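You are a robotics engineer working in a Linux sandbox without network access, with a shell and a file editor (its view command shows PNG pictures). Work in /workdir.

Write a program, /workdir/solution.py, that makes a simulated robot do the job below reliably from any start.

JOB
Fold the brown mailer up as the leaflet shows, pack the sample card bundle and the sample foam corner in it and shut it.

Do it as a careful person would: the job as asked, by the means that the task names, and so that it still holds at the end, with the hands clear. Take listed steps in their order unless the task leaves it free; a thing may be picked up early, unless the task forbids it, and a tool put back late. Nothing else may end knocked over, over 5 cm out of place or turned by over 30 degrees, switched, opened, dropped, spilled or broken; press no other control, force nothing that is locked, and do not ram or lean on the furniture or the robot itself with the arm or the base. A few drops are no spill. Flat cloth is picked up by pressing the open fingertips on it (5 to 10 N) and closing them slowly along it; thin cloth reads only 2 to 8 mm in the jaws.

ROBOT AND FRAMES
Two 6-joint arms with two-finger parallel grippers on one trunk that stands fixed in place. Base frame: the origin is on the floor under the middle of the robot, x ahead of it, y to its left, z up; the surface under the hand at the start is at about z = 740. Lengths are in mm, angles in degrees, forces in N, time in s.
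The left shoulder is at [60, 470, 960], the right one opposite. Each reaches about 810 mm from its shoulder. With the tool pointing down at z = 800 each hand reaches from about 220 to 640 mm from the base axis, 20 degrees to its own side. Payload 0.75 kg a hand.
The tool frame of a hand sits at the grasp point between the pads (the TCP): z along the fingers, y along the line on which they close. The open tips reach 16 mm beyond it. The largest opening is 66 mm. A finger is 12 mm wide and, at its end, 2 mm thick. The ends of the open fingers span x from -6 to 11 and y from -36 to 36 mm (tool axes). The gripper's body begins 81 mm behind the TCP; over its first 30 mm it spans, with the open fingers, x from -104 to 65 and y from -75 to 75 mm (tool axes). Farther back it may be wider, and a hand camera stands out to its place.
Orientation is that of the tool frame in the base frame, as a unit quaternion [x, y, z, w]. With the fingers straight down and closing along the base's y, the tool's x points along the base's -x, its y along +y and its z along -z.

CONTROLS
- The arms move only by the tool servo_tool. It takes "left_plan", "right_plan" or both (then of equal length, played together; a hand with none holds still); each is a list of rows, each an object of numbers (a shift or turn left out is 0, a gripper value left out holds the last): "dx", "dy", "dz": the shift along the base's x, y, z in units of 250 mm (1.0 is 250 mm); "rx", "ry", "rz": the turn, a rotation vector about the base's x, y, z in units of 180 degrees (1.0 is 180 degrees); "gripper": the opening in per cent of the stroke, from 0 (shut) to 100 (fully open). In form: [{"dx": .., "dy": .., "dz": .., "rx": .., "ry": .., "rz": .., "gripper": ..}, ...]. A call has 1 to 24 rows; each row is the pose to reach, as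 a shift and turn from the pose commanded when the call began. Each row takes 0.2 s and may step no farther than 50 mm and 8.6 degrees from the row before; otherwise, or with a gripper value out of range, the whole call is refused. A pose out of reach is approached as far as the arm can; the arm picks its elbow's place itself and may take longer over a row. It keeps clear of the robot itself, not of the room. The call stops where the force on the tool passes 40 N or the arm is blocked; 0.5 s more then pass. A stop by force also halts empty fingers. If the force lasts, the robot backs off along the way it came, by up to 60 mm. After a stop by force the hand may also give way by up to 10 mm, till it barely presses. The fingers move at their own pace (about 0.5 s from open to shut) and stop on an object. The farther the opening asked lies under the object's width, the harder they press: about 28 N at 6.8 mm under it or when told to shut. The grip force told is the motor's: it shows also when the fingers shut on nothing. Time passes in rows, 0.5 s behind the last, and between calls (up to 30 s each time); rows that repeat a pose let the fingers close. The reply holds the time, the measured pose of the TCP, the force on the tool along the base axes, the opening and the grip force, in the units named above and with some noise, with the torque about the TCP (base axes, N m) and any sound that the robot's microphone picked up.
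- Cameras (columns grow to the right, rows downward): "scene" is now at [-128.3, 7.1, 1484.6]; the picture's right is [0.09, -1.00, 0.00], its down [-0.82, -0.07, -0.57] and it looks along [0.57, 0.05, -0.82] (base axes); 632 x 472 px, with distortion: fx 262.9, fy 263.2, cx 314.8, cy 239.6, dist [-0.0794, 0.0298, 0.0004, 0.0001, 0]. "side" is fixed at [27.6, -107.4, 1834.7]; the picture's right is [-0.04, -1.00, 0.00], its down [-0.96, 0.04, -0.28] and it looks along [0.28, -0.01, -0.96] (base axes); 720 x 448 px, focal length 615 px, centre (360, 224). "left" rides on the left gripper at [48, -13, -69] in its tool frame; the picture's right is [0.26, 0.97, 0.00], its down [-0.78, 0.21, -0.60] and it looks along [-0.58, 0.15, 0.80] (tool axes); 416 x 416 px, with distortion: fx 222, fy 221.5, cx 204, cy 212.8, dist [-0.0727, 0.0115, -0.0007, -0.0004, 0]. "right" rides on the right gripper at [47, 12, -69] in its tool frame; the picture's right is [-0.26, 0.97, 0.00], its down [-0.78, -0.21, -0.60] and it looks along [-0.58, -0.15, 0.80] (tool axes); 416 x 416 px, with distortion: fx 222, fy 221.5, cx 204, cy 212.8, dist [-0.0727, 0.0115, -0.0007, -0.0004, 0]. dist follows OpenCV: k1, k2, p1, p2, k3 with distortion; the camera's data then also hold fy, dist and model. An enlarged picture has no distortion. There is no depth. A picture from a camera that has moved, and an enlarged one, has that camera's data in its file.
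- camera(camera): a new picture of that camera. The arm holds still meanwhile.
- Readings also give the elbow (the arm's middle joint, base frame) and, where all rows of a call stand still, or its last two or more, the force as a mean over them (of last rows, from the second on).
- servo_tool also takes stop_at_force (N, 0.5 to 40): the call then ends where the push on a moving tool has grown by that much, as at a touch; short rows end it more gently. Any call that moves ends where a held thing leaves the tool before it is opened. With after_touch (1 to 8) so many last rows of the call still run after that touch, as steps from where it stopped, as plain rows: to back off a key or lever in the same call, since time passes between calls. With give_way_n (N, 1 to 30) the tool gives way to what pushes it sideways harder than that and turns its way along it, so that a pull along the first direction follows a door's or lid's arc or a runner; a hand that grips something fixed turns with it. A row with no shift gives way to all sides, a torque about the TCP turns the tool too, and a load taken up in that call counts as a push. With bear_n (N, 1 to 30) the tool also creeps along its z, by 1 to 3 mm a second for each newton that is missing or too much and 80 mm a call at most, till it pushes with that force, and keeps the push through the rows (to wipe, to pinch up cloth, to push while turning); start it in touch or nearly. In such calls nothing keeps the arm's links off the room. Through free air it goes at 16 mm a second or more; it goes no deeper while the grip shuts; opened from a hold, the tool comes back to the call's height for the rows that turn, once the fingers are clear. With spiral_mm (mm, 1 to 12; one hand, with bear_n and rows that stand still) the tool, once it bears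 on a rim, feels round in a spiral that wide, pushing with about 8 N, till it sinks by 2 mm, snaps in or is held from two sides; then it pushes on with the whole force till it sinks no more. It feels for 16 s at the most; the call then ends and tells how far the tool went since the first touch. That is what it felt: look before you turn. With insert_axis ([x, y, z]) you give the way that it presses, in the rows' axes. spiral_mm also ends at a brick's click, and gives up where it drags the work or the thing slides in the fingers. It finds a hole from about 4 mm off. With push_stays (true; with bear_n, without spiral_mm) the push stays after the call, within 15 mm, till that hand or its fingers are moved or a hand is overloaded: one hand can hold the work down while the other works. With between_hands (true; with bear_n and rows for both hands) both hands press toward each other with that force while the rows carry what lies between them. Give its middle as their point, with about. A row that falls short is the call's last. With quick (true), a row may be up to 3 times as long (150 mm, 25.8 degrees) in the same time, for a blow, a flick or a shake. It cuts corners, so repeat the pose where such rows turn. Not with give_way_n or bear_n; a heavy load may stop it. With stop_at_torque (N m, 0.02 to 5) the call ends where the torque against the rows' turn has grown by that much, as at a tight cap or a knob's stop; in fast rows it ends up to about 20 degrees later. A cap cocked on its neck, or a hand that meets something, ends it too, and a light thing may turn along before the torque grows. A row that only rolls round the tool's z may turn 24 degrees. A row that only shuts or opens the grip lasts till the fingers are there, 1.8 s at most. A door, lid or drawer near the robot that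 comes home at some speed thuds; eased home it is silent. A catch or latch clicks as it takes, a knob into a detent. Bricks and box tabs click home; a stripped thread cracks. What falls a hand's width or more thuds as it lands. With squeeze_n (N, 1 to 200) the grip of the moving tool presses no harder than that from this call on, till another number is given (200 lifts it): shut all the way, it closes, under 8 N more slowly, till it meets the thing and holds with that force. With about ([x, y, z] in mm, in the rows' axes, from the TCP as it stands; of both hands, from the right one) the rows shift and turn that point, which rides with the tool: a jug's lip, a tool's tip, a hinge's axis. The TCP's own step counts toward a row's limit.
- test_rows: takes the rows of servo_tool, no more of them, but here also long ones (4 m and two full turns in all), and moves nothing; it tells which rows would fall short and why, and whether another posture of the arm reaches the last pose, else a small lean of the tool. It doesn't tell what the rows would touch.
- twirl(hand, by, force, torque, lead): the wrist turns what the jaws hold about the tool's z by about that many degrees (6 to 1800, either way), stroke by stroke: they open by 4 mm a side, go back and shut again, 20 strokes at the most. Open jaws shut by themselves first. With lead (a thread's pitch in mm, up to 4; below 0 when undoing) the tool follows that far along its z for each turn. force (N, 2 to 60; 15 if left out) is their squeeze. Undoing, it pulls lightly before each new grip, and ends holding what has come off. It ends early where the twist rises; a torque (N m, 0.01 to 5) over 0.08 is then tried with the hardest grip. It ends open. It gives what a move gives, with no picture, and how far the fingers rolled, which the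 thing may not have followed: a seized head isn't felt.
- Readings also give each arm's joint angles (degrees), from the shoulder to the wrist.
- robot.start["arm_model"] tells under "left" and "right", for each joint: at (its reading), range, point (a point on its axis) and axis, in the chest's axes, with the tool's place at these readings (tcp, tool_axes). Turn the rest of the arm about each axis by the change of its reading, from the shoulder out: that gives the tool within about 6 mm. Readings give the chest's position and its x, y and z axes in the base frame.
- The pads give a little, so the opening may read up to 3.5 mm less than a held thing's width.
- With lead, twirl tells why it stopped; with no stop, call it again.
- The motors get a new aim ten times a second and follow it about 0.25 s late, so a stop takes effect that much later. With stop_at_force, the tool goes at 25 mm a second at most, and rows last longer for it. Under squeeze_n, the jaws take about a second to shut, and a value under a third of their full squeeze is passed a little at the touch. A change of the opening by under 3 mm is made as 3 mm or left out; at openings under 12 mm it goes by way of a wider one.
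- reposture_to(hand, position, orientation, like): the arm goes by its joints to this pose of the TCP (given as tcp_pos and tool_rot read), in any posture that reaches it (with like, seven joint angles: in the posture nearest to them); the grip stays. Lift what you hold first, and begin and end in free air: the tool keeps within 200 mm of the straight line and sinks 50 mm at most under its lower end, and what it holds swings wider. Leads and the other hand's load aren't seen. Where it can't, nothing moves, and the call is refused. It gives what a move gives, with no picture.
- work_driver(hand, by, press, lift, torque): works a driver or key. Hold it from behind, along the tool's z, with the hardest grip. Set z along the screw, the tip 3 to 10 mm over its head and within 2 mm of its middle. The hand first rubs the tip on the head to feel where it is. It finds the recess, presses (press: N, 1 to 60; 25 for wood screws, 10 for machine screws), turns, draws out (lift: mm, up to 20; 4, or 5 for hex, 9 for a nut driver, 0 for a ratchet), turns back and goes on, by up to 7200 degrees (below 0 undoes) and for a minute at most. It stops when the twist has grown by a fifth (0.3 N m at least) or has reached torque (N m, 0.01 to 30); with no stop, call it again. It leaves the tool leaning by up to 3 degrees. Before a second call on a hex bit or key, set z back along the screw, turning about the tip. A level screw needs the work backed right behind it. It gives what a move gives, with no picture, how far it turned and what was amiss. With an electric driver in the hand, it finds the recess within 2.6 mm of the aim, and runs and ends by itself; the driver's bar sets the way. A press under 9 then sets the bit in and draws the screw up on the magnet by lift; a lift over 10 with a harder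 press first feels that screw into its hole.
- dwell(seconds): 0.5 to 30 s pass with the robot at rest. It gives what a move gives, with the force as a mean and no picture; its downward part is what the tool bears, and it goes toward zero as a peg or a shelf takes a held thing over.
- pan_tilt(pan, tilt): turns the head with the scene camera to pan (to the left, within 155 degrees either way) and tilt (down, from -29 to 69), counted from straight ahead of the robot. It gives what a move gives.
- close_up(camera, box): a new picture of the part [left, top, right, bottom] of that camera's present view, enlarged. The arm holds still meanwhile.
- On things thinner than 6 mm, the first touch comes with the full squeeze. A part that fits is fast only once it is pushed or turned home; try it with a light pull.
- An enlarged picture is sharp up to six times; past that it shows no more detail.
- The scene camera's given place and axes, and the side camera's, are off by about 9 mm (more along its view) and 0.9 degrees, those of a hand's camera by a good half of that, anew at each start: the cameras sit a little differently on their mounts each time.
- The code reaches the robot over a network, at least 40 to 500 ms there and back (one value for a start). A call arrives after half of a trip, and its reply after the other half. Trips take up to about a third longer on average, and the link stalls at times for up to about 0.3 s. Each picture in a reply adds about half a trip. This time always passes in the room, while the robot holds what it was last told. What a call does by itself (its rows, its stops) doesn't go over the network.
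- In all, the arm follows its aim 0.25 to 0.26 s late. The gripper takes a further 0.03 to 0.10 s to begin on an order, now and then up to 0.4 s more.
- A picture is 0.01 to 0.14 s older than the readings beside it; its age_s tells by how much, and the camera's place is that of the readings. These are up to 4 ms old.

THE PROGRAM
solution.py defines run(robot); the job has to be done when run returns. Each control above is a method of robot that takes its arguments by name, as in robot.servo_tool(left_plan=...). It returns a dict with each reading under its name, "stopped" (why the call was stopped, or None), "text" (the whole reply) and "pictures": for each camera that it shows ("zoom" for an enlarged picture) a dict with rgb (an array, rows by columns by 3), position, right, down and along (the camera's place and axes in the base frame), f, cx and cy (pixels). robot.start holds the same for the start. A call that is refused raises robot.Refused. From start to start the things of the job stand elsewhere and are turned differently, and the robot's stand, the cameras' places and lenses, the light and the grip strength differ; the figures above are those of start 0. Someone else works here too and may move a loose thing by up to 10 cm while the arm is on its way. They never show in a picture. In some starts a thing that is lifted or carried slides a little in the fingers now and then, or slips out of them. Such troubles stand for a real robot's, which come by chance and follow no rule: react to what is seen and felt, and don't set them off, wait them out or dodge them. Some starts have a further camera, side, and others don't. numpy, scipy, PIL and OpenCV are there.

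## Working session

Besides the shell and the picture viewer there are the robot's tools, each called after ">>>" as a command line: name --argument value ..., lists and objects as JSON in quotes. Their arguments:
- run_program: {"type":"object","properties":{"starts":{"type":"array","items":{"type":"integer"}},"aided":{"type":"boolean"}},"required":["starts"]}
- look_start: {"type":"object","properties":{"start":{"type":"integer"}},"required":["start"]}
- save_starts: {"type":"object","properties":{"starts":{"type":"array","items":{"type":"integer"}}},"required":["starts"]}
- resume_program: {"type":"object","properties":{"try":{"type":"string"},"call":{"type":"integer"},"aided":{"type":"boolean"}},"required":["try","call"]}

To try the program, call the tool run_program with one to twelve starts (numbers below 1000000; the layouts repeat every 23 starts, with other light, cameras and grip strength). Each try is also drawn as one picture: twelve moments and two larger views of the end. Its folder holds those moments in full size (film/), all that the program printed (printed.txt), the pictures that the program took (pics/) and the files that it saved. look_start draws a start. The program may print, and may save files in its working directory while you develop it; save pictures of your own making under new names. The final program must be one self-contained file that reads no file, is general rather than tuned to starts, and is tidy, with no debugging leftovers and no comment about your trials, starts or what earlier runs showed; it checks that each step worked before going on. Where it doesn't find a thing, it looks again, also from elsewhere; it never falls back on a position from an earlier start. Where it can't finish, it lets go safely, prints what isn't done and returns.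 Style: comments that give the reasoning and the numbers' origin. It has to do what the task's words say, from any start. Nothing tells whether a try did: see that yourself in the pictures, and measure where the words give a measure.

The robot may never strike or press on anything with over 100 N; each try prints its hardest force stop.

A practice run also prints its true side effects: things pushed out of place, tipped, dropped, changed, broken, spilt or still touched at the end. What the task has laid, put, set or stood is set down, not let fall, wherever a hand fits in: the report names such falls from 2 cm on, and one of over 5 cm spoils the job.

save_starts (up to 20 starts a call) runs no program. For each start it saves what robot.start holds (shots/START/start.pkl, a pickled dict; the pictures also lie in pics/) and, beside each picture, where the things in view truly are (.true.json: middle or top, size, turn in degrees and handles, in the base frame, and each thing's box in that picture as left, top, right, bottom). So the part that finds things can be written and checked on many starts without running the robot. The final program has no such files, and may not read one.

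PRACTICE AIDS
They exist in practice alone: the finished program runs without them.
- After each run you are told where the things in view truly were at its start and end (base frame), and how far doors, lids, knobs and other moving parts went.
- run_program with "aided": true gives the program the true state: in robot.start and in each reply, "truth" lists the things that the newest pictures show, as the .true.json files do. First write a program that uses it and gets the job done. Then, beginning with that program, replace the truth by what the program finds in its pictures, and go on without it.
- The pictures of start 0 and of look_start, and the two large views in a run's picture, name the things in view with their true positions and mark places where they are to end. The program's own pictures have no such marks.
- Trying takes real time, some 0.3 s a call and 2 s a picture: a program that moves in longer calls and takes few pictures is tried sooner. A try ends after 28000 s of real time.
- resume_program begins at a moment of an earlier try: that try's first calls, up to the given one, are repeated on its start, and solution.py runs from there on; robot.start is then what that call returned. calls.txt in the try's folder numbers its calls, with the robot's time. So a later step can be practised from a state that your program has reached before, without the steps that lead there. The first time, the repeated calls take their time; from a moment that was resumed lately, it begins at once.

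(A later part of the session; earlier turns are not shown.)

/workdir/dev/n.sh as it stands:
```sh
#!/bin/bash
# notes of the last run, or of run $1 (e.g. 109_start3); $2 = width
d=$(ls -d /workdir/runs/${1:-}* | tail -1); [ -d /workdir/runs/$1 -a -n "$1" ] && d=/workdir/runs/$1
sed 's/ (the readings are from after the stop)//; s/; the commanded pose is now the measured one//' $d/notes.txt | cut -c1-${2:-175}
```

```bash
cd /workdir; dev/n.sh 125_start405 190; for s in 506 511 514; do echo == $s; dev/n.sh 125_start$s 170 | sed -n '/CK ears/,/roll 74/p'; done
```

```text
CK cal 50
    park card bundle 20.53 [370. 400.   0.] 0.28
    pick card bundle [-3. -1.  0.] 0.0 0.91
    gripped 49.4 [-268.6  -92.6    3.6]
    down 49.4 [-461.  -252.6    6.3]
#71 look 353 -125 -120 (-0 +3 +1 t0)  
CK space 71
    drag (-195, 0, 5) (115, 85, 5)
#84 look 358 36 -84 (-1 +3 +1 t0)  
    drag (-115, 85, 5) (195, 0, 5)
#95 look 350 105 -67 (-1 +4 +1 t0)  
    drag (-115, 85, 5) (195, 0, 5)
#106 look 340 110 -65 (-0 +4 +1 t0)  
STOP 114 stopped in row 9 (left hand): the force on the tool passed its limit at 40 N
    landed [ 1.1  1.4 -0.8] -2.04 -1.65 [ 0.8 -0.2  3. ]
    bitten 51.6 8.1 [ 0.6 -2.  14.9]
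#123 look 346 114 -64 (-0 +4 +1 t0) front=-5/0 
    landed [ 1.8  0.8 -0.5] -0.73 -1.01 [ 1.6 -2.5 26.3]
    bitten 50.2 0.9 [-0.7 -2.4 28.6]
#138 look 345 112 -64 (-0 +3 +1 t0) front=-5/-1 
    landed [2.5 2.1 1. ] -0.98 -1.0 [ 3.9 -3.7 25.7]
STOP 149 stopped in row 9 (left hand): the force on the tool passed its limit at 40 N
    landed [ 0.1 -0.2 -0.1] -1.31 -1.0 [-1.2  0.2  1. ]
    bitten 52.1 8.4 [ 0.1 -0.5 15. ]
    tilted 46.8 0.0 [-1.8  1.7 20.9]
#160 look 349 116 -64 (-0 +4 +0 t0) front=-5/0 
    landed [3.9 0.8 0.5] -0.9 -1.0 [ 2.8 -4.2 21.4]
    bitten 51.1 1.0 [ 1.  -5.4 26. ]
#172 look 348 115 -64 (-0 +3 +0 t0) front=-5/-0 
    landed [0.5 1.6 0.9] -0.82 -1.0 [ 2.8 -3.4 26.9]
    bitten 49.9 0.9 [-0.3 -3.6 24.4]
#187 look 347 115 -64 (+0 +4 +0 t0) front=-5/-1 
    landed [1.3 1.7 0.5] -0.9 -1.0 [ 2.4 -3.  27.3]
    bitten 49.7 0.6 [ 0.6 -4.6 27.9]
#202 look 346 115 -64 (-1 +4 +0 t0) front=-5/-1 
FAILED the front panel does not stay folded
== 506
CK ears 396
    drag (-125, -15, 5) (125, 35, 5)
#406 look 388 6 -89 (-3 -5 -1 t0)  
  under l[-25,1,5] w0 F[3,2,27] r[159,1,18] w40 F[1,-2,0] | lfe=90 [391,11,-88,0] 
  raised l[-25,1,5] w0 F[2,2,28] r[136,6,41] w46 F[3,-1,-2] | lfe=90 ro=24 [391,11,-88,0] 
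  raised l[-25,1,5] w0 F[2,3,27] r[113,4,57] w61 F[2,0,-3] | lfe=90 ro=42 [391,11,-88,0] 
  raised l[-26,1,4] w0 F[2,3,28] r[76,4,75] w66 F[3,-1,1] | lfe=90 ro=85 [391,11,-88,0] 
  left it l[-25,0,4] w0 F[1,2,27] r[162,1,83] w66 F[-1,1,-1] | lfe=90 ro=40 [391,11,-88,0] 
#430 look 386 8 -89 (-4 -5 -1 t0) ro=39/39 
#431 look 386 8 -89 (-4 -5 -1 t0) back=46/nan 
  gripped l[-91,48,37] w2 F[-1,-1,1] | flap=0 lbe=90 lfe=90 lw=22 [390,14,-88,0] 
  clamped l[-93,18,18] w2 F[-1,-1,25] | back=92 flap=0 lbe=88 lfe=90 lid=-13 rbe=88 [386,14,-87,0] 
  roll 74 l[-93,18,17] w2 F[-2,-2,26] r[81,14,67] w40 F[3,-2,3] | back=92 lbe=88 lfe=90 rbe=90 ri=75 ro=90 rt=12 [386,14,-87,0] 
== 511
CK ears 361
    drag (-125, -15, 5) (125, -15, 5)
#371 look 389 11 -90 (+2 +1 +1 t0)  
  under l[-24,0,5] w0 F[4,2,26] r[160,1,18] w40 F[1,-2,0] | rfe=92 ri=30 [387,10,-91,0] 
  raised l[-24,0,4] w0 F[2,2,27] r[137,4,39] w47 F[4,0,-2] | rfe=92 ro=22 [387,10,-91,0] 
  raised l[-24,0,4] w0 F[1,2,26] r[114,2,56] w60 F[3,0,-2] | rfe=92 ro=41 [387,10,-91,0] 
  raised l[-25,0,4] w0 F[2,3,26] r[77,3,74] w66 F[2,-1,-1] | rfe=92 ro=82 [387,10,-91,0] 
  left it l[-25,0,4] w0 F[1,2,29] r[162,1,82] w66 F[-1,2,-2] | rfe=92 ro=39 [387,10,-91,0] 
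#394 look 387 13 -90 (+2 +0 +1 t0) ro=39/38 
#395 look 387 13 -90 (+2 +0 +1 t0) back=48/nan 
  gripped l[-88,47,40] w2 F[1,0,6] | flap=0 lbe=90 rfe=92 [385,11,-91,0] 
  clamped l[-90,19,21] w2 F[-3,-4,26] | back=92 flap=0 lbe=89 lw=14 lid=-12 rbe=88 rfe=92 [383,12,-89,0] 
  roll 74 l[-90,19,21] w2 F[-4,-4,30] r[83,14,67] w40 F[4,-1,2] | back=92 lbe=89 lw=14 rbe=90 rfe=92 ri=70 ro=90 rt=17 rw=-5 [383,12,-89,0] 
== 514
CK ears 394
    drag (-125, -15, 5) (125, 35, 5)
#404 look 389 6 -88 (+2 -3 -0 t0)  
  under l[-24,1,5] w0 F[3,2,28] r[161,3,18] w40 F[1,-1,1] | front=81 ri=30 [386,9,-88,0] 
  raised l[-24,1,5] w0 F[2,2,29] r[136,5,40] w46 F[4,0,-2] | front=81 ro=24 [386,9,-88,0] 
  raised l[-24,1,5] w0 F[3,4,28] r[114,4,55] w60 F[2,1,-2] | front=81 ro=39 [386,9,-88,0] 
  raised l[-24,1,5] w0 F[3,3,28] r[76,4,75] w66 F[3,-2,0] | front=81 ro=84 [386,9,-88,0] 
  left it l[-24,1,5] w0 F[2,4,28] r[162,0,80] w66 F[-1,2,0] | front=81 ro=39 [386,9,-88,0] 
#428 look 387 8 -88 (+2 -3 -0 t0) ro=39/39 
#429 look 387 8 -88 (+2 -3 -0 t0) back=48/nan 
  gripped l[-91,45,37] w2 F[0,1,5] | flap=0 front=81 lbe=90 [385,11,-88,0] 
  clamped l[-92,19,17] w2 F[-1,-1,27] | back=92 flap=0 front=81 lbe=89 lw=11 lid=-12 rbe=88 [383,11,-86,0] 
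  roll 74 l[-91,19,17] w2 F[-1,0,26] r[83,14,66] w41 F[3,-2,2] | back=92 lbe=88 lw=11 rbe=90 ri=73 ro=90 rt=13 [383,11,-86,0] 
```

```bash
cd /workdir; dev/n.sh 121_start405 170 | sed -n '1,32p'; for s in 123_start405; do echo == $s; dev/n.sh $s 170 | sed -n '5,26p'; done; echo; for f in runs/1[12][0-9]_start*/notes.txt; do n=$(grep -c ' look .* front=-\?[0-9]/' $f); b=$(grep -E 'landed|bitten' $f | awk '/landed/{l=$0} /bitten/{print l " B" $2 "/" $3}' | sed 's/.*\] \(-\?[0-9.]*\) \(-\?[0-9.]*\) \[.*\] B/\1:\2:/' | tr '\n' ' '); [ -n "$b" ] && echo ${f:5:12} $b; done | cut -c1-190 | tail -60
```

```text
CK cal 50
    park card bundle 20.44 [370. 400.   0.] 0.28
    pick card bundle [-3.  0.  0.] 0.0 0.91
    gripped 49.3 [-268.   -95.2    1.7]
    down 49.3 [-459.  -254.7    6.2]
#73 look 353 -125 -120 (+0 +3 +1 t0)  
CK space 73
    drag (-195, 0, 5) (115, 85, 5)
#86 look 359 35 -84 (-1 +2 +1 t0)  
    drag (-115, 85, 5) (195, 0, 5)
#97 look 350 104 -68 (+0 +3 +0 t0)  
    drag (-115, 85, 5) (195, 0, 5)
#108 look 341 110 -66 (-0 +3 +0 t0)  
    landed [2.5 2.1 0.6] -1.05 -1.0 [ 4.  -3.6 26.6]
    landed [2.2 1.2 0.2] -1.05 -1.0 [ 4.4 -4.9 23.1]
    bitten 49.8 0.3 [ 1.8 -5.6 22.8]
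#122 look 339 112 -66 (+1 +3 +1 t0) front=-5/-0 
    landed [0.7 2.9 0.4] -1.12 -1.0 [ 1.8 -0.8 28. ]
    landed [ 0.3 -0.6 -1. ] -1.6 -1.0 [ 0.5 -2.9 28.4]
    bitten 65.3 11.3 [ 2.  -3.3 25. ]
    tilted 50.0 0.0 [ 0.4 -0.3 14.5]
#138 look 338 115 -66 (+0 +3 -0 t0) front=5/11 
    landed [ 2.1  2.5 -0.8] -1.92 -1.26 [ 1.2 -2.5 27.1]
    landed [ 2.2  0.3 -0.7] -1.35 -1.26 [ 2.2 -5.8 22. ]
    bitten 62.9 11.1 [ 2.8 -3.6 25.2]
    tilted 57.6 11.6 [-1.1  1.8 20. ]
#156 look 338 118 -66 (+0 +4 +1 t0) front=26/32 
    landed [ 0.5 -2.8 -1.8] -1.99 -1.73 [ 1.5 -1.5 21.1]
    bitten 56.6 11.3 [ 2.3 -3.9 19. ]
    tilted 50.7 10.8 [-3.2  2.7 16.6]
#174 look 338 117 -67 (+0 +3 +0 t0) lw=21/20 
  under l[-96,181,19] w40 F[-2,-1,0] r[74,-41,3] w0 F[-1,2,26] | front=31 lw=27 [338,114,-67,0] 
== 123_start405
    down 49.3 [-459.2 -253.5    6. ]
#73 look 353 -124 -120 (-0 +4 +1 t0)  
CK space 73
    drag (-195, 0, 5) (115, 85, 5)
#86 look 359 35 -84 (-1 +3 +1 t0)  
    drag (-115, 85, 5) (195, 0, 5)
#97 look 348 105 -67 (-1 +3 +1 t0)  
    drag (-115, 85, 5) (195, 0, 5)
#108 look 341 109 -65 (-0 +3 +1 t0)  
    landed [-0.8  1.7  0.6] -1.43 -1.38 [ 1.4 -1.1 28.6]
    bitten 49.8 0.1 [-0.7 -2.6 29.8]
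#121 look 340 109 -65 (+0 +4 +1 t0) front=-5/-1 
    landed [-0.1  2.2  0.9] -1.18 -1.32 [ 2.2 -0.3 27. ]
    landed [1.7 0.2 0.5] -1.35 -1.32 [ 3.7 -1.8 28. ]
    bitten 50.4 0.9 [ 0.2 -4.6 26.7]
#137 look 338 108 -66 (-0 +4 +0 t0) front=-5/-0 
    landed [0.3 3.4 0.8] -1.02 -1.0 [ 1.4 -0.6 29. ]
    landed [ 1.3  0.6 -0.9] -1.67 -1.0 [ 0.5 -4.4 27.3]
    bitten 65.6 11.9 [ 1.6 -3.3 26.6]
    tilted 50.5 0.0 [ 0.5 -2.1 15.3]
#156 look 338 110 -66 (+0 +4 +0 t0) front=6/12 
    landed [ 1.4  2.1 -0.4] -2.32 -1.75 [ 1.6 -2.7 23.2]

110_start0/n -1.07:-1.0:64.0/10.8 -1.47:-1.31:63.3/10.5 -2.18:-1.61:64.0/11.0 -2.0:-1.67:58.5/10.6 -2.01:-1.69:52.3/9.0 -1.81:-1.63:62.8/10.5 -1.52:-1.36:63.3/11.1
110_start1/n -2.51:-2.08:64.0/12.6 -2.27:-2.1:61.3/13.2 -1.6:-1.35:52.2/8.6 -1.65:-1.49:64.0/12.2 -1.65:-1.33:65.2/12.3
110_start10/ -2.0:-1.6:64.4/11.9 -2.75:-2.67:62.8/12.0 -1.94:-1.4:52.7/4.9 -2.05:-1.64:65.3/10.9 -1.16:-1.02:64.4/11.3 -1.89:-1.64:62.6/11.8
110_start11/ -2.22:-2.03:64.8/10.5 -2.48:-2.35:58.1/5.5 -1.4:-1.34:57.4/6.8 -1.73:-1.61:63.6/10.6 -1.55:-1.33:63.3/10.9
110_start13/ -2.47:-2.06:63.4/11.7 -2.39:-2.38:58.5/11.6 -2.43:-1.97:51.2/11.8 -1.21:-1.0:65.5/11.0 -1.96:-1.86:50.4/3.2 -1.89:-1.53:65.0/10.8
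110_start17/ -1.67:-1.59:62.6/11.3 -2.59:-2.76:58.1/8.1 -1.68:-1.48:57.2/10.3 -2.2:-1.89:62.3/11.1 -1.7:-1.29:65.3/10.5
110_start3/n -1.71:-1.19:63.6/12.9 -2.69:-2.46:60.4/12.0 -1.8:-1.39:55.6/10.4 -1.49:-1.27:64.4/9.8 -2.11:-2.16:50.0/1.7 -1.43:-1.57:53.2/10.9 -1.55:-1.61:63.6/13.0
110_start4/n -2.6:-2.18:63.2/10.9 -1.71:-1.75:59.2/11.4 -1.83:-1.58:54.4/6.3 -2.02:-1.89:64.6/13.2 -2.03:-1.71:65.3/11.9
110_start6/n -1.66:-1.53:64.4/11.8 -1.82:-1.85:61.2/12.0 -1.72:-1.43:55.8/11.6 -2.04:-1.72:64.4/11.5 -1.99:-1.72:65.1/12.6
110_start7/n -2.29:-2.26:63.7/12.5 -2.35:-2.02:58.6/13.0 -2.2:-1.85:54.4/12.1 -1.84:-1.38:64.3/10.7 -2.0:-1.78:64.6/12.9
110_start8/n -1.73:-1.69:63.0/12.6 -2.46:-2.18:63.1/12.1 -1.99:-1.72:56.4/12.4 -2.02:-1.71:62.4/12.8 -1.73:-1.31:64.8/13.0
110_start9/n -2.13:-1.58:61.9/12.4 -1.43:-1.52:54.2/5.6 -1.96:-1.53:54.9/12.1 -2.85:-2.8:54.2/5.9 -1.75:-1.79:55.6/0.0 -1.49:-1.24:64.0/12.5 -1.54:-1.19:65.1/11.1
113_start12/ -2.16:-1.53:62.2/12.9 -1.5:-1.52:59.9/12.9 -2.41:-1.93:60.5/12.7 -2.23:-1.82:54.6/13.0 -1.89:-1.63:63.8/13.1 -1.36:-1.35:50.7/6.7 -1.31:-1.37:51.5/2.8 -1.94:-1.74:65.2/10.8
113_start13/ -2.5:-2.02:64.5/11.7 -2.83:-2.8:58.8/11.4 -1.55:-1.2:53.3/9.2 -1.52:-1.59:65.3/11.2 -2.3:-1.93:65.0/12.3
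113_start14/ -1.12:-1.21:50.2/0.6 -1.95:-1.24:65.3/10.7 -2.1:-1.32:64.3/10.3 -1.26:-1.4:56.2/10.7 -1.72:-1.58:63.7/10.7 -1.35:-1.53:54.7/10.6 -1.98:-1.65:64.8/10.6
113_start15/ -2.07:-1.66:64.4/11.9 -1.82:-1.71:55.6/6.3 -2.0:-1.39:55.2/11.9 -1.97:-1.64:65.3/11.3 -1.66:-1.29:63.2/12.4
113_start16/ -1.81:-1.73:63.9/12.6 -2.3:-2.18:61.2/12.5 -1.68:-1.49:54.7/12.0 -2.15:-1.84:65.3/12.0 -2.12:-2.07:49.6/0.2 -1.5:-1.51:49.0/3.4 -1.3:-1.3:52.4/12.3 -1.95:-1.85:49.6/0.6 -1.43:-1
113_start18/ -1.7:-1.72:64.4/12.9 -2.09:-1.7:64.0/13.1 -1.81:-1.57:55.0/10.8 -1.81:-1.62:65.1/10.9 -1.51:-1.25:65.5/11.3
113_start19/ -2.2:-2.19:63.0/12.8 -2.69:-2.56:56.1/6.5 -1.33:-1.23:58.6/10.6 -1.9:-1.81:64.7/10.5 -2.04:-1.89:62.4/11.0
113_start2/n -2.5:-1.82:64.9/12.0 -2.42:-1.82:64.5/12.8 -2.28:-1.94:50.8/11.7 -1.86:-1.58:63.8/12.1 -2.13:-1.85:63.6/12.3
113_start20/ -2.64:-2.45:61.9/11.6 -2.29:-2.02:61.6/11.8 -1.81:-1.41:53.6/12.3 -1.31:-1.63:55.5/0.1 -2.06:-1.66:63.5/11.6 -1.59:-1.44:63.5/12.6
113_start21/ -2.01:-1.58:63.4/10.8 -2.65:-2.66:55.4/10.5 -2.46:-2.12:55.9/2.6 -2.54:-2.22:64.1/10.9 -1.55:-1.37:65.0/10.8
113_start5/n -1.69:-1.66:63.4/12.7 -2.34:-2.09:61.7/10.3 -1.6:-1.29:56.4/10.7 -1.97:-1.63:63.4/10.7 -1.94:-1.64:64.7/13.0
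113_start9/n -2.35:-2.31:61.2/12.7 -1.92:-1.84:61.6/10.0 -1.88:-1.65:53.9/8.1 -2.72:-2.8:64.0/11.6 -1.98:-1.72:61.2/10.5
114_start0/n -2.1:-1.4:62.1/10.3 -2.33:-2.11:60.7/10.8 -2.38:-2.04:60.7/11.0 -1.73:-1.44:51.0/10.5 -1.79:-1.47:52.4/9.5 -2.21:-1.9:65.3/10.4 -0.91:-1.05:52.0/7.7 -1.16:-1.0:62.7/10.2 -1.29:-
114_start1/n -1.72:-1.7:63.4/11.7 -2.52:-2.06:60.4/13.1 -1.8:-1.33:54.0/9.1 -1.73:-1.74:54.4/13.0 -1.51:-1.21:64.8/11.3 -1.73:-1.29:65.5/12.0
114_start10/ -1.7:-1.58:63.7/11.8 -2.43:-2.35:63.0/11.2 -1.95:-1.51:53.6/6.0 -1.8:-1.43:64.9/10.6 -2.14:-1.89:65.1/11.9
114_start11/ -2.5:-2.26:65.1/10.4 -2.09:-1.97:60.3/11.4 -2.12:-1.81:52.2/6.1 -1.91:-1.57:65.1/11.1 -1.75:-1.38:64.0/10.9
114_start13/ -1.95:-1.5:63.7/11.8 -2.37:-2.35:60.3/11.2 -2.05:-1.61:51.7/5.9 -1.75:-1.47:64.5/11.7 -1.81:-1.83:60.6/11.8
114_start17/ -2.3:-1.99:63.4/11.1 -1.58:-1.58:55.3/10.7 -1.95:-1.55:52.7/10.8 -2.18:-1.9:62.8/11.4 -1.31:-1.28:53.6/11.6 -1.22:-1.14:50.8/5.2 -1.75:-1.58:63.8/11.8
114_start22/ -2.01:-1.39:63.2/11.4 -2.83:-2.72:59.8/11.4 -2.01:-1.63:52.7/11.6 -1.91:-1.73:63.4/11.9 -2.57:-2.5:65.5/11.4
114_start3/n -2.5:-2.35:64.0/12.5 -2.64:-2.7:58.0/8.4 -0.92:-1.0:57.6/12.7 -2.34:-2.0:63.6/11.9 -1.22:-1.04:64.4/11.2 -1.5:-1.58:52.4/5.8 -1.85:-1.85:64.0/12.5
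114_start4/n -1.48:-1.46:63.2/12.3 -2.57:-2.23:61.9/12.1 -2.21:-1.87:56.1/12.7 -1.21:-1.3:54.1/0.4 -1.72:-1.47:64.9/12.6 -1.63:-1.41:64.9/10.3
114_start6/n -2.5:-2.29:63.2/11.6 -2.63:-2.25:58.5/11.6 -1.93:-1.58:55.4/9.0 -1.38:-1.04:65.1/11.3 -1.88:-1.64:64.7/12.5
114_start7/n -1.52:-1.54:61.8/10.6 -2.68:-2.68:63.0/11.5 -2.26:-2.26:57.6/11.9 -2.19:-1.84:54.4/11.4 -1.83:-1.38:64.3/12.5 -1.92:-1.64:64.0/13.4
114_start8/n -2.45:-2.19:62.6/12.2 -2.35:-2.2:63.0/12.3 -1.82:-1.46:55.7/11.5 -2.04:-1.58:63.8/12.7 -2.4:-2.18:65.5/11.9
115_start0/n -2.12:-1.61:64.0/10.8 -2.34:-1.96:59.0/10.8 -2.12:-2.09:61.9/11.3 -1.35:-1.01:64.5/10.7 -1.27:-1.34:65.4/10.9
115_start10/ -1.52:-1.59:62.1/12.0 -2.67:-2.39:63.2/11.3 -2.42:-1.98:58.7/11.2 -1.89:-1.53:52.2/10.9 -1.81:-1.46:65.1/10.6 -1.53:-1.36:64.4/11.8
115_start12/ -2.07:-2.04:60.2/12.4 -2.63:-2.8:57.1/6.9 -2.58:-2.24:56.6/2.2 -1.78:-1.48:65.0/10.1 -1.82:-1.96:51.0/1.8 -2.33:-2.21:63.6/13.0
115_start13/ -1.95:-1.45:65.0/10.9 -2.7:-2.59:64.2/11.7 -1.9:-1.57:52.8/11.0 -1.61:-1.42:63.2/12.3 -2.31:-2.12:65.5/10.7
115_start15/ -2.01:-1.67:64.0/11.6 -2.5:-2.76:59.0/8.7 -1.62:-1.21:54.0/11.7 -2.44:-2.05:64.2/12.1 -1.56:-1.28:64.6/12.0
115_start16/ -1.58:-1.43:63.1/12.9 -2.4:-1.81:64.3/12.3 -2.64:-2.49:52.2/5.8 -2.07:-1.56:54.4/11.2 -1.26:-1.14:65.3/11.7 -1.61:-1.52:50.3/2.6 -2.42:-2.16:65.3/10.8
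115_start18/ -1.0:-1.0:65.5/12.1 -2.19:-1.76:64.7/13.2 -1.89:-1.75:61.6/13.3 -1.38:-1.29:57.7/12.7 -1.42:-1.52:49.1/0.2 -1.94:-1.91:49.9/2.8 -1.49:-1.43:49.5/0.3 -1.79:-1.41:65.5/11.9 -0.98:
115_start21/ -2.2:-1.81:63.6/11.0 -2.02:-2.06:58.3/10.6 -2.1:-1.77:53.3/3.1 -1.47:-1.21:64.8/10.9 -1.88:-1.74:63.6/10.4
115_start22/ -2.76:-1.98:63.6/11.8 -2.83:-2.32:64.5/11.9 -1.58:-1.27:51.9/10.6 -2.18:-1.96:64.7/11.8 -2.23:-2.18:64.7/11.8
115_start3/n -2.05:-1.61:63.2/12.4 -2.55:-2.36:55.2/5.1 -1.28:-1.0:53.6/2.1 -1.67:-1.36:63.6/13.0 -2.06:-1.95:64.8/10.7
115_start4/n -1.69:-1.76:63.2/13.2 -1.84:-1.88:62.2/12.3 -2.01:-1.73:54.4/8.3 -1.91:-1.68:65.3/11.4 -1.9:-1.9:65.3/12.0
115_start8/n -1.66:-1.45:62.0/11.0 -1.99:-1.78:64.4/12.6 -2.45:-2.04:53.9/2.7 -1.99:-1.66:63.7/11.0 -2.16:-1.68:64.9/10.6
121_start405 -1.05:-1.0:49.8/0.3 -1.6:-1.0:65.3/11.3 -1.35:-1.26:62.9/11.1 -1.99:-1.73:56.6/11.3 -1.79:-1.55:65.2/10.7 -1.22:-1.0:64.7/12.6
123_start0/n -1.94:-1.73:64.4/11.3 -2.08:-1.65:60.1/10.4 -2.33:-1.99:53.8/11.2 -2.17:-1.87:64.9/11.0 -1.14:-1.0:63.8/10.6
123_start398 -1.94:-1.51:63.3/10.3 -2.6:-2.69:60.9/6.4 -1.74:-1.42:54.9/8.1 -1.22:-1.03:64.4/13.3 -1.42:-1.05:64.0/11.0
123_start400 -2.29:-1.96:61.2/11.2 -2.56:-2.02:62.9/11.1 -1.92:-1.81:55.7/11.0 -1.93:-1.77:64.5/11.2 -1.44:-1.16:62.7/11.1
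123_start401 -2.77:-2.4:64.8/12.5 -2.44:-2.41:62.0/12.1 -1.49:-1.0:55.2/11.9 -1.65:-1.19:63.6/12.4 -2.16:-1.9:65.2/11.6
123_start405 -1.43:-1.38:49.8/0.1 -1.35:-1.32:50.4/0.9 -1.67:-1.0:65.6/11.9 -1.83:-1.75:64.3/12.5 -1.71:-1.61:56.4/10.8 -1.19:-1.32:51.1/5.9 -1.87:-1.87:50.4/2.6 -1.73:-1.65:63.8/10.0 -1.71:
123_start407 -1.91:-1.33:64.4/12.7 -2.71:-2.8:59.8/11.4 -2.05:-1.65:54.6/10.5 -2.2:-1.89:64.8/13.4 -2.35:-1.93:64.8/11.8
125_start405 -2.04:-1.65:51.6/8.1 -0.73:-1.01:50.2/0.9 -1.31:-1.0:52.1/8.4 -0.9:-1.0:51.1/1.0 -0.82:-1.0:49.9/0.9 -0.9:-1.0:49.7/0.6
125_start506 -2.05:-1.62:64.1/10.8 -2.04:-1.72:58.5/12.5 -1.88:-1.52:53.8/2.6 -1.84:-1.87:50.3/5.9 -2.17:-1.79:64.5/12.8 -1.24:-1.0:64.3/12.8 -1.34:-1.13:62.7/12.8
125_start511 -1.8:-1.63:64.1/12.9 -1.95:-1.64:62.9/13.2 -2.53:-2.26:55.1/10.7 -1.66:-1.47:64.4/12.8 -2.01:-1.71:65.5/11.9
125_start514 -2.55:-2.49:63.0/10.5 -2.69:-2.8:59.8/6.4 -2.26:-2.15:56.0/10.8 -1.84:-1.78:51.4/1.5 -2.13:-1.77:64.8/10.8 -1.25:-1.18:51.4/2.2 -1.57:-1.29:64.0/10.6
```

```bash
cd /workdir; sed -n '96,330p' src/d_arm.py
```

```text
            torque[:last + 1] += mass * (axes * np.cross(centre - points, [0, 0, -0.00981])).sum(1)[:last + 1]
        return torque

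    def lag_causes(self, q, heading):
        """What the lag terms multiply; the shoulder's friction grows with its load."""
        load = self.load(q)
        return np.c_[np.ones(6), load, -heading * np.array([1, 0.08 + 0.142 * abs(load[1]), 1, 1, 1, 1])]

    def lag(self, q, heading):
        """Reading minus command in free air, for joints that last moved in the given senses."""
        return (self.lag_terms * self.lag_causes(q, heading)).sum(1)

    def learn(self, joints):
        """Refines the lag terms of these joints with the lag now read (a Kalman update)."""
        causes = self.lag_causes(self.q, self.heading)
        surprise = self.q - self.command - self.lag(self.q, self.heading)
        for k in np.flatnonzero(joints):
            gain = self.lag_doubt[k] @ causes[k] / (causes[k] @ self.lag_doubt[k] @ causes[k] + LAG_NOISE ** 2)
            self.lag_terms[k] += gain * np.clip(surprise[k], -3 * LAG_NOISE, 3 * LAG_NOISE)
            self.lag_doubt[k] -= np.outer(gain, causes[k] @ self.lag_doubt[k])

    def lead(self, q, push):
        """How far the joints must be commanded beyond q for the fingertips to exert a force."""
        p, R, points, axes = self.chain(q)
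        return GIVE * (np.cross(axes, p + R @ TIP - points) @ push) / 1000

    def push_lost(self):
        """The robot may end a hard push without a word: the hand is still in its place but reads next to no force."""
        hard, slack = np.linalg.norm(self.push) > 18, self.force @ -self.push < 0.3 * self.push @ self.push
        return hard and slack and np.linalg.norm(self.pose()[0] - self.pose(self.wanted)[0]) < 12


def between(pose0, pose1, step, turn, least=1):
    """Evenly spaced poses after pose0 up to pose1, at most step mm and turn degrees apart."""
    (p0, R0), (p1, R1) = pose0, pose1
    v = turn_between(R0, R1)
    n = int(max(1, least, np.ceil(np.linalg.norm(p1 - p0) / step), np.ceil(np.degrees(np.linalg.norm(v)) / turn)))
    return [(p0 + (p1 - p0) * i / n, spin(v * i / n) @ R0) for i in range(1, n + 1)]


class Arms:
    """Moves both arms along true poses; each joint is commanded ahead by its sag and friction."""

    def __init__(self, robot):
        self.robot = robot
        self.arm = {hand: Arm(hand, robot.start) for hand in HANDS}
        self.clicks = 0                  # how many have been heard
        self.stopped = ''                # why the last move ended early
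        self.patience = np.inf           # how many more stops the present step may meet
        self.order = list(HANDS)         # the hand that moved last comes first

    def take(self, reply):
        """Takes in the readings of a reply."""
        self.clicks += str(reply.get('heard', '')).count('click')
        for arm in self.arm.values():
            arm.read(reply)
        return reply

    def reposture(self, hand, p, R, bend=1):
        """Goes to a pose by the robot's own joint move; after this the command is known in absolute terms."""
        arm = self.arm[hand]
        q = arm.posture(p, R, bend)
        if q is None:
            raise Blocked(f'the {hand} arm does not reach {np.round(p + TABLE)}')
        command = q - arm.lag(q, 0)
        p, R = arm.chain(command)[:2]
        try:
            self.take(self.robot.reposture_to(hand=hand, position=(p + TABLE).tolist(),
                                              orientation=Rotation.from_matrix(R).as_quat().tolist(),
                                              like=np.insert(np.degrees(command), 2, 0).tolist()))
        except self.robot.Refused as reason:
            raise Blocked(f'the {hand} arm finds no way to {np.round(p + TABLE)}') from reason
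        arm.command, arm.wanted, arm.synced = command, q, True
        arm.push, arm.trim, arm.trail = np.zeros(3), np.zeros(3), []

    def rows(self, commands):
        """Rows for the first commands, as many as one call takes, and how many commands are done after each.

        A call has up to 24 rows of at most 50 mm and 8.6 degrees, in units of 250 mm and half a turn.
        """
        plans, done = {hand: [] for hand in commands}, []
        begin = last = {hand: self.arm[hand].chain(self.arm[hand].command)[:2] for hand in commands}
        for i in range(max(map(len, commands.values()))):
            now = {hand: path[min(i, len(path) - 1)] for hand, path in commands.items()}
            poses = {hand: self.arm[hand].chain(q)[:2] for hand, (q, _) in now.items()}
            steps = {hand: between(last[hand], poses[hand], 49, 8.5) for hand in commands}
            count = max(map(len, steps.values()))
            if len(done) + count > 24:
                break
            for hand, (p0, R0) in begin.items():
                for p, R in steps[hand] + steps[hand][-1:] * (count - len(steps[hand])):
                    values = np.r_[(p - p0) / 250, turn_between(R0, R) / np.pi]
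                    plans[hand].append(dict(zip(('dx', 'dy', 'dz', 'rx', 'ry', 'rz'), values.tolist())))
                    if now[hand][1] is not None:
                        plans[hand][-1]['gripper'] = float(100 * now[hand][1] / OPEN)
            done += [i] * (count - 1) + [i + 1]
            last = poses
        return {hand + '_plan': plan for hand, plan in plans.items()}, done

    def reset(self, moving):
        """An overload resets the commands of both arms; returns what makes a still hand take up its push again."""
        still = {hand: [(arm.command, None)] * 2 for hand, arm in self.arm.items() if hand not in moving}
        for arm in self.arm.values():
            arm.command, arm.synced = arm.q - arm.lag(arm.q, 0), False
        return still

    def play(self, commands, carrying=False, **options):
        """Sends lists of (joint command, opening); returns False if the robot was stopped on the way."""
        moving = list(commands)
        if any(arm.push_lost() for arm in self.arm.values()):
            self.say('PUSH LOST')
            commands = commands | self.reset(moving)
        while True:
            plans, done = self.rows(commands)
            reply = self.take(self.robot.servo_tool(**plans, **options))
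            stopped, short = reply['stopped'], re.search(r'(left|right) hand out of reach.*', reply['text'])
            row = re.search(r'row (\d+)', stopped or (short[0] if short else ''))
            count = max(1, done[min(int(row[1]), len(done)) - 1] if row else done[-1])
            for hand, path in commands.items():
                arm = self.arm[hand]
                for command, opening in path[:count]:
                    arm.command, arm.opening = command, arm.opening if opening is None else opening
                    arm.trail.append((arm.command, arm.opening))
            if short and not stopped:
                # The robot ends a call at a row that it cannot reach, and its command is then a little off ours.
                self.say('SHORT', short[0][50:])
                for hand in moving:
                    arm = self.arm[hand]
                    arm.wanted, arm.synced = arm.q, arm.synced and hand != short[1]
                self.stopped = short[0]
                return False
            if not stopped and count >= max(map(len, commands.values())):
                return True
            commands = {hand: path[count:] or path[-1:] for hand, path in commands.items()}
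            if not stopped:
                continue
            still = self.reset(moving)
            commands |= still
            # A panel that slides along the fingers is also reported as a lost load; that is no reason to stop.
            if carrying or 'left the tool' not in stopped:
                for hand in moving:
                    self.arm[hand].wanted, self.arm[hand].push = self.arm[hand].q, np.zeros(3)
                if still:
                    self.play(still)
                self.stopped = stopped
                return False

    def move(self, ways, step=40, turn=7, free=True, steady=False, **options):
        """Moves hands through lists of Ways, in rows of step mm and turn degrees; False if it was stopped.

        free says that nothing is touched, and steady that the arm is to stand still while the fingers move.
        """
        commands, ends = {}, {}
        for hand, way in ways.items():
            arm, commands[hand] = self.arm[hand], []
            q, heading, push, travel = arm.wanted, arm.heading, arm.push, np.zeros(6)
            last, goal = arm.pose(q), q + arm.lead(q, push)
            for point in way:
                p, next_push = point.p + arm.trim, point.push
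                # A push grows by 4 N a row at most, so that the lagging arm lands softly.
                poses = between(last, (p, point.R), step, turn, np.ceil(np.abs(next_push - push).max() / 4))
                for pose, force in zip(poses, np.linspace(push, next_push, len(poses) + 1)[1:]):
                    q = arm.solve(*pose, q)
                    if q is None:
                        raise Blocked(f'the {hand} arm does not reach {np.round(pose[0] + TABLE)}')
                    change = q + arm.lead(q, force) - goal
                    goal = goal + change
                    # The lead against friction changes sides gradually, so that a joint at rest is not shaken.
                    heading = heading if steady else np.clip(heading + change / np.radians(0.08), -1, 1)
                    travel = np.where(travel * change >= 0, travel, 0) + change
                    commands[hand].append((goal - arm.lag(q, heading), point.opening))
                last, push = (p, point.R), next_push
            ends[hand] = q, heading, push, travel
        self.order.sort(key=lambda hand: hand not in ways)
        if not self.play(commands, **options):
            self.patience -= 1
            if self.patience < 0:
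                raise Blocked(f'the {self.order[0]} hand is blocked')
            return False
        for hand, (q, heading, push, travel) in ends.items():
            arm = self.arm[hand]
            arm.wanted, arm.heading, arm.push = q, heading, push
            if free and arm.synced and not push.any():
                # Only a joint that has run clear of its sticking range tells anything about its lag.
                arm.learn(np.abs(travel) > np.radians(0.7))
        return True

    def retreat(self):
        """Takes the hands back into free air the way they came, first the one that moved last.

        Jaws that have been open do not shut again on the way, or they might carry the mailer off.
        """
        for hand in self.order:
            arm = self.arm[hand]
            if len(arm.trail) > 1:
                places = np.array([arm.pose(q + arm.lag(q, 0))[0] for q, _ in arm.trail])
                here = np.linalg.norm(places - arm.pose()[0], axis=1).argmin()
                commands, openings = zip(*arm.trail[here::-1])
                openings = np.maximum(openings, np.minimum(np.maximum.accumulate(openings), 20))
                self.play({hand: list(zip(commands, openings))}, squeeze_n=200)
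                arm.wanted, arm.push, arm.trail = arm.q, np.zeros(3), []
```

```bash
cd /workdir; for f in runs/11[0-9]_start*/notes.txt runs/12*/notes.txt; do grep -A2 'STOP.*force' $f | cut -c1-95 | sed 's/stopped in row//; s/the force on the tool passed its limit at//' | awk -v f=${f:5:12} '/STOP/{s=$0; getline a; getline b; print f, substr(s,1,36), "|", substr(a,1,62), "|", substr(b,1,32)}'; done | sed 's/  */ /g' | tail -60
```

```text
110_start4/n STOP 437 2 (left hand): 42 N (the | opened l[96,-35,72] w0.0 F[-1,0,40] r[97,7,34] w20.1 F[1,-1, | #448 look 390 9 -90 (+4 +1 +0 t0
110_start7/n STOP 433 2 (left hand): 40 N (the | over l[95,-35,83] w0 F[-2,-1,0] r[89,12,46] w8 F[-1,2,13] | | eased l[95,-35,75] w0.0 F[-1,-
110_start7/n STOP 447 3 (left hand): 40 N (the | opened l[93,-33,74] w0.0 F[-2,-1,40] r[93,10,40] w19.8 F[0,0 | SHORT rm can: row 4 (row 4: 
110_start8/n STOP 249 6 (right hand): 40 N (the | 152 l[-34,-22,31] w0 F[1,-1,5] r[76,22,7] w0 F[-1,2,30] | fr | #260 look 399 5 -89 (+2 -2 +0 t0
110_start9/n STOP 212 1 (left hand): 41 N (the | tilted 52.5 0.3 [-0.2 1. 4. ] | #221 look 398 -20 -85 (+3 -1 +0 
110_start9/n STOP 231 1 (left hand): 46 N (the | bitten 55.6 0.0 [-1.1 0. 1.5] | tilted 45.5 0.1 [-4.5 8. 2
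113_start12/ STOP 118 10 (left hand): 40 N (the | tilted 47.6 0.0 [ 1.4 -1. 0.3] | #127 look 335 108 -69 (+6 -0 +0 
113_start12/ STOP 137 7 (left hand): 40 N (the | tilted 59.4 11.3 [ 0.6 -1.2 2.9] | #146 look 335 109 -69 (+5 -0 +0 
113_start12/ STOP 517 1 (left hand): 40 N (the | #527 look 396 10 -88 (+6 -2 -0 t0) rw=-1/-3 | #530 look 389 12 -91 (-1 -0 -3 t
113_start14/ STOP 277 2 (right hand): 40 N (the | PUSH LOST row 2 (right hand): 40 N (the readings | 130 l[-33,-27,38] w0 F[1,-5,3]
113_start16/ STOP 220 2 (right hand): 41 N (the | bitten 49.6 0.2 [-1. -1.1 2.4] | #228 look 397 0 -88 (+4 +1 -0 t0
113_start16/ STOP 278 2 (right hand): 42 N (the | bitten 49.6 0.6 [ 0. -0.6 3.5] | #286 look 403 15 -89 (+4 +2 +0 t
113_start19/ STOP 415 2 (left hand): 40 N (the | over l[98,-37,83] w0 F[-2,-1,0] r[91,12,44] w8 F[-1,2,10] | | eased l[98,-40,70] w0.0 F[2,-2
113_start20/ STOP 97 10 (left hand): 40 N (the | tilted 49.4 0.0 [ 1.2 -1. -1.4] | #106 look 334 107 -70 (-0 -4 -1 
113_start20/ STOP 207 2 (left hand): 44 N (the | bitten 55.5 0.1 [-1. -0.2 5.8] | tilted 46.0 0.0 [-2.2 6.4 2
113_start21/ STOP 263 2 (right hand): 40 N (the | PUSH LOST row 2 (right hand): 40 N (the readings | shut 0 l[-48,-81,3] w50 F[2,1,
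113_start21/ STOP 714 3 (right hand): 43 N (the | STOP 716 19 (right hand): 40 N (the re | TROUBLE the right hand is bl
113_start21/ STOP 718 5 (right hand): 43 N (the | #726 look 550 -15 -90 (+190 -9 -1 t0) ~ rw=108/97 lw=100/76 | shut? 0.85 0.38 0.14
113_start21/ STOP 834 3 (right hand): 42 N (the | 90 l[-95,-22,44] w0 F[0,1,8] r[17,-14,81] w66 F[1,2,2] | bac | left l[-155,-27,69] w0 F[0,2,-
113_start21/ STOP 853 3 (left hand): 51 N (the | STOP 854 15 (left hand): 41 N (the rea | TROUBLE the left hand is blo
113_start21/ STOP 856 5 (left hand): 45 N (the | #865 look 311 -47 -124 (+36 -30 +0 t0) ~ rw=108/96 lid=90/4 f | shut? 0.24 0.45 0.14
114_start0/n STOP 121 8 (left hand): 40 N (the | tilted 61.4 13.8 [ 1.5 -1.4 0. ] | STOP 124 2 (left hand): 40 N (
114_start0/n STOP 126 12 (left hand): 40 N (the | #134 look 347 140 -63 (-4 -4 -0 t0) front=9/14 | drag (-115, 85, 5) (195, 0, 
114_start0/n STOP 601 1 (right hand): 43 N (the | #611 look 388 1 -89 (-5 -5 -0 t0) lw=16/15 ~ li=90/19 lt=90/-0 | #612 look 388 1 -89 (-5 -5 -0 t0
114_start0/n STOP 632 2 (right hand): 42 N (the | PUSH LOST row 2 (right hand): 42 N (the readings | STOP 634 3 (right hand): 45 N 
114_start0/n STOP 636 4 (right hand): 52 N (the | PUSH LOST row 4 (right hand): 52 N (the readings | #645 look 366 9 -74 (-4 -6 -0 t0
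114_start0/n STOP 660 4 (left hand): 45 N (the | #671 look 183 -99 -85 (-45 +45 -29 t89) | drag (-30, 15, 5) (75, -24, 
114_start0/n STOP 673 3 (left hand): 41 N (the | TROUBLE the right hand is blocked | #681 look 301 -136 -46 (+64 +8 +
114_start1/n STOP 201 5 (left hand): 40 N (the | tilted 53.9 0.2 [ 0.2 -0.8 -0.3] | #210 look 398 1 -85 (-2 -0 +0 t0
114_start1/n STOP 639 1 (right hand): 54 N (the | #644 look 342 9 -90 (-0 -1 +0 t0) | load foam corner 12.33
114_start22/ STOP 455 1 (left hand): 41 N (the | #465 look 383 13 -90 (+2 +5 +1 t0) rw=92/nan ~ rt=90/38 ri=90/ | #466 look 383 11 -90 (+2 +3 +1 t
114_start3/n STOP 457 2 (left hand): 40 N (the | over l[96,-35,83] w0 F[-2,-1,2] r[90,12,47] w8 F[-1,2,11] | | eased l[96,-36,73] w0.0 F[-1,0
114_start4/n STOP 134 5 (left hand): 40 N (the | #142 look 342 122 -70 (+3 +1 +0 t0) front=23/26 | landed [ 1.7 -0.6 -0.4] -2.2
114_start4/n STOP 211 2 (left hand): 42 N (the | bitten 54.1 0.4 [-0.6 -0.2 3.8] | tilted 46.2 0.0 [-3. 5.8 2
114_start4/n STOP 447 2 (left hand): 40 N (the | over l[97,-34,84] w0 F[-3,-1,1] r[92,13,46] w8 F[0,1,10] | b | eased l[96,-33,74] w0.0 F[1,1,
114_start6/n STOP 482 1 (left hand): 43 N (the | #492 look 385 -20 -87 (-4 -1 -1 t0) rw=100/-1 ~ rt=90/42 ri=90 | #493 look 384 -20 -87 (-5 -1 -1 
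114_start7/n STOP 439 2 (left hand): 40 N (the | over l[94,-33,82] w0 F[-2,-1,0] r[89,14,49] w8 F[0,2,12] | b | eased l[93,-30,73] w0.0 F[-1,0
115_start0/n STOP 432 2 (left hand): 40 N (the | over l[94,-36,82] w0 F[-1,-1,1] r[90,13,46] w8 F[0,0,11] | b | eased l[94,-33,73] w0.0 F[1,0,
115_start0/n STOP 575 4 (left hand): 44 N (the | gripped 32.8 [-392.9 39.2 15.6] | #586 look 342 10 -88 (-3 -5 -0 t
115_start10/ STOP 274 7 (right hand): 40 N (the | PUSH LOST row 7 (right hand): 40 N (the readings | 152 l[-32,-20,31] w0 F[-2,-1,5
115_start10/ STOP 500 2 (left hand): 40 N (the | over l[95,-35,83] w0 F[-2,0,1] r[88,13,51] w8 F[-1,2,14] | b | eased l[94,-34,74] w0.0 F[1,0,
115_start13/ STOP 429 1 (left hand): 42 N (the | #439 look 386 10 -90 (+0 +4 +1 t0) rw=92/-1 ~ rt=90/38 ri=90/7 | #440 look 386 8 -91 (+0 +2 +0 t0
115_start13/ STOP 504 2 (left hand): 40 N (the | over l[97,-38,83] w0 F[-2,-1,2] r[90,10,44] w8 F[-1,1,10] | | HEARD 512 click, click
115_start18/ STOP 124 9 (left hand): 40 N (the | tilted 59.7 0.2 [ 1.2 -1.2 3.3] | #133 look 340 117 -69 (+5 -5 -0 
115_start18/ STOP 222 2 (left hand): 43 N (the | bitten 49.1 0.2 [-0.6 0.7 3.6] | #230 look 395 16 -85 (+4 -5 -1 t
115_start18/ STOP 256 2 (left hand): 42 N (the | bitten 49.5 0.3 [-1.3 -0.6 3.3] | #264 look 393 21 -85 (+4 -5 +0 t
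115_start3/n STOP 421 2 (left hand): 40 N (the | over l[93,-34,82] w0 F[-2,-1,1] r[89,13,47] w8 F[-1,1,12] | | eased l[94,-35,73] w0.0 F[6,0,
115_start8/n STOP 106 8 (left hand): 40 N (the | tilted 47.5 0.0 [ 2. -2.2 0.7] | #115 look 336 113 -64 (+1 -4 -1 
121_start405 STOP 276 8 (right hand): 40 N (the | PUSH LOST | 152 l[-33,-18,28] w0 F[-1,-3,7
123_start398 STOP 246 2 (right hand): 40 N (the | PUSH LOST | 130 l[-33,-29,36] w0 F[0,-6,2]
123_start400 STOP 122 7 (left hand): 40 N (the | tilted 48.9 0.1 [ 2. -2. 2.] | #131 look 334 73 -68 (+2 -1 -0 t
123_start400 STOP 387 5 (right hand): 40 N (the | #396 look 367 -30 -90 (+3 -1 +1 t0) | drag (-125, -15, 5) (125, -1
123_start401 STOP 115 8 (left hand): 40 N (the | tilted 60.8 0.0 [ 0.6 -1.3 1.5] | #124 look 339 112 -65 (+5 -1 +0 
123_start405 STOP 265 2 (left hand): 40 N (the | #272 look 393 10 -88 (+0 +3 +0 t0) li=-0/0 | landed [-0.9 -2.4 -0.9] -1.7
123_start407 STOP 423 1 (left hand): 40 N (the | #433 look 388 12 -91 (+6 -0 -0 t0) rw=1/-1 ~ rt=90/81 | #436 look 388 13 -91 (+6 +1 -0 t
125_start405 STOP 114 9 (left hand): 40 N (the | landed [ 1.1 1.4 -0.8] -2.04 -1.65 [ 0.8 -0.2 3. ] | bitten 51.6 8.1 [ 0.6 -2. 1
125_start405 STOP 149 9 (left hand): 40 N (the | landed [ 0.1 -0.2 -0.1] -1.31 -1.0 [-1.2 0.2 1. ] | bitten 52.1 8.4 [ 0.1 -0.5 1
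125_start506 STOP 449 2 (left hand): 40 N (the | over l[95,-37,83] w0 F[-2,0,0] r[89,11,48] w8 F[-1,1,11] | b | eased l[95,-36,73] w0.0 F[1,-1
125_start511 STOP 414 2 (left hand): 40 N (the | over l[98,-37,83] w0 F[-2,-2,1] r[91,13,47] w8 F[-1,2,9] | b | eased l[97,-36,73] w0.0 F[0,0,
125_start514 STOP 208 2 (left hand): 43 N (the | bitten 51.4 1.5 [-1. 0.8 6. ] | #216 look 390 10 -86 (+1 -2 -0 t
```

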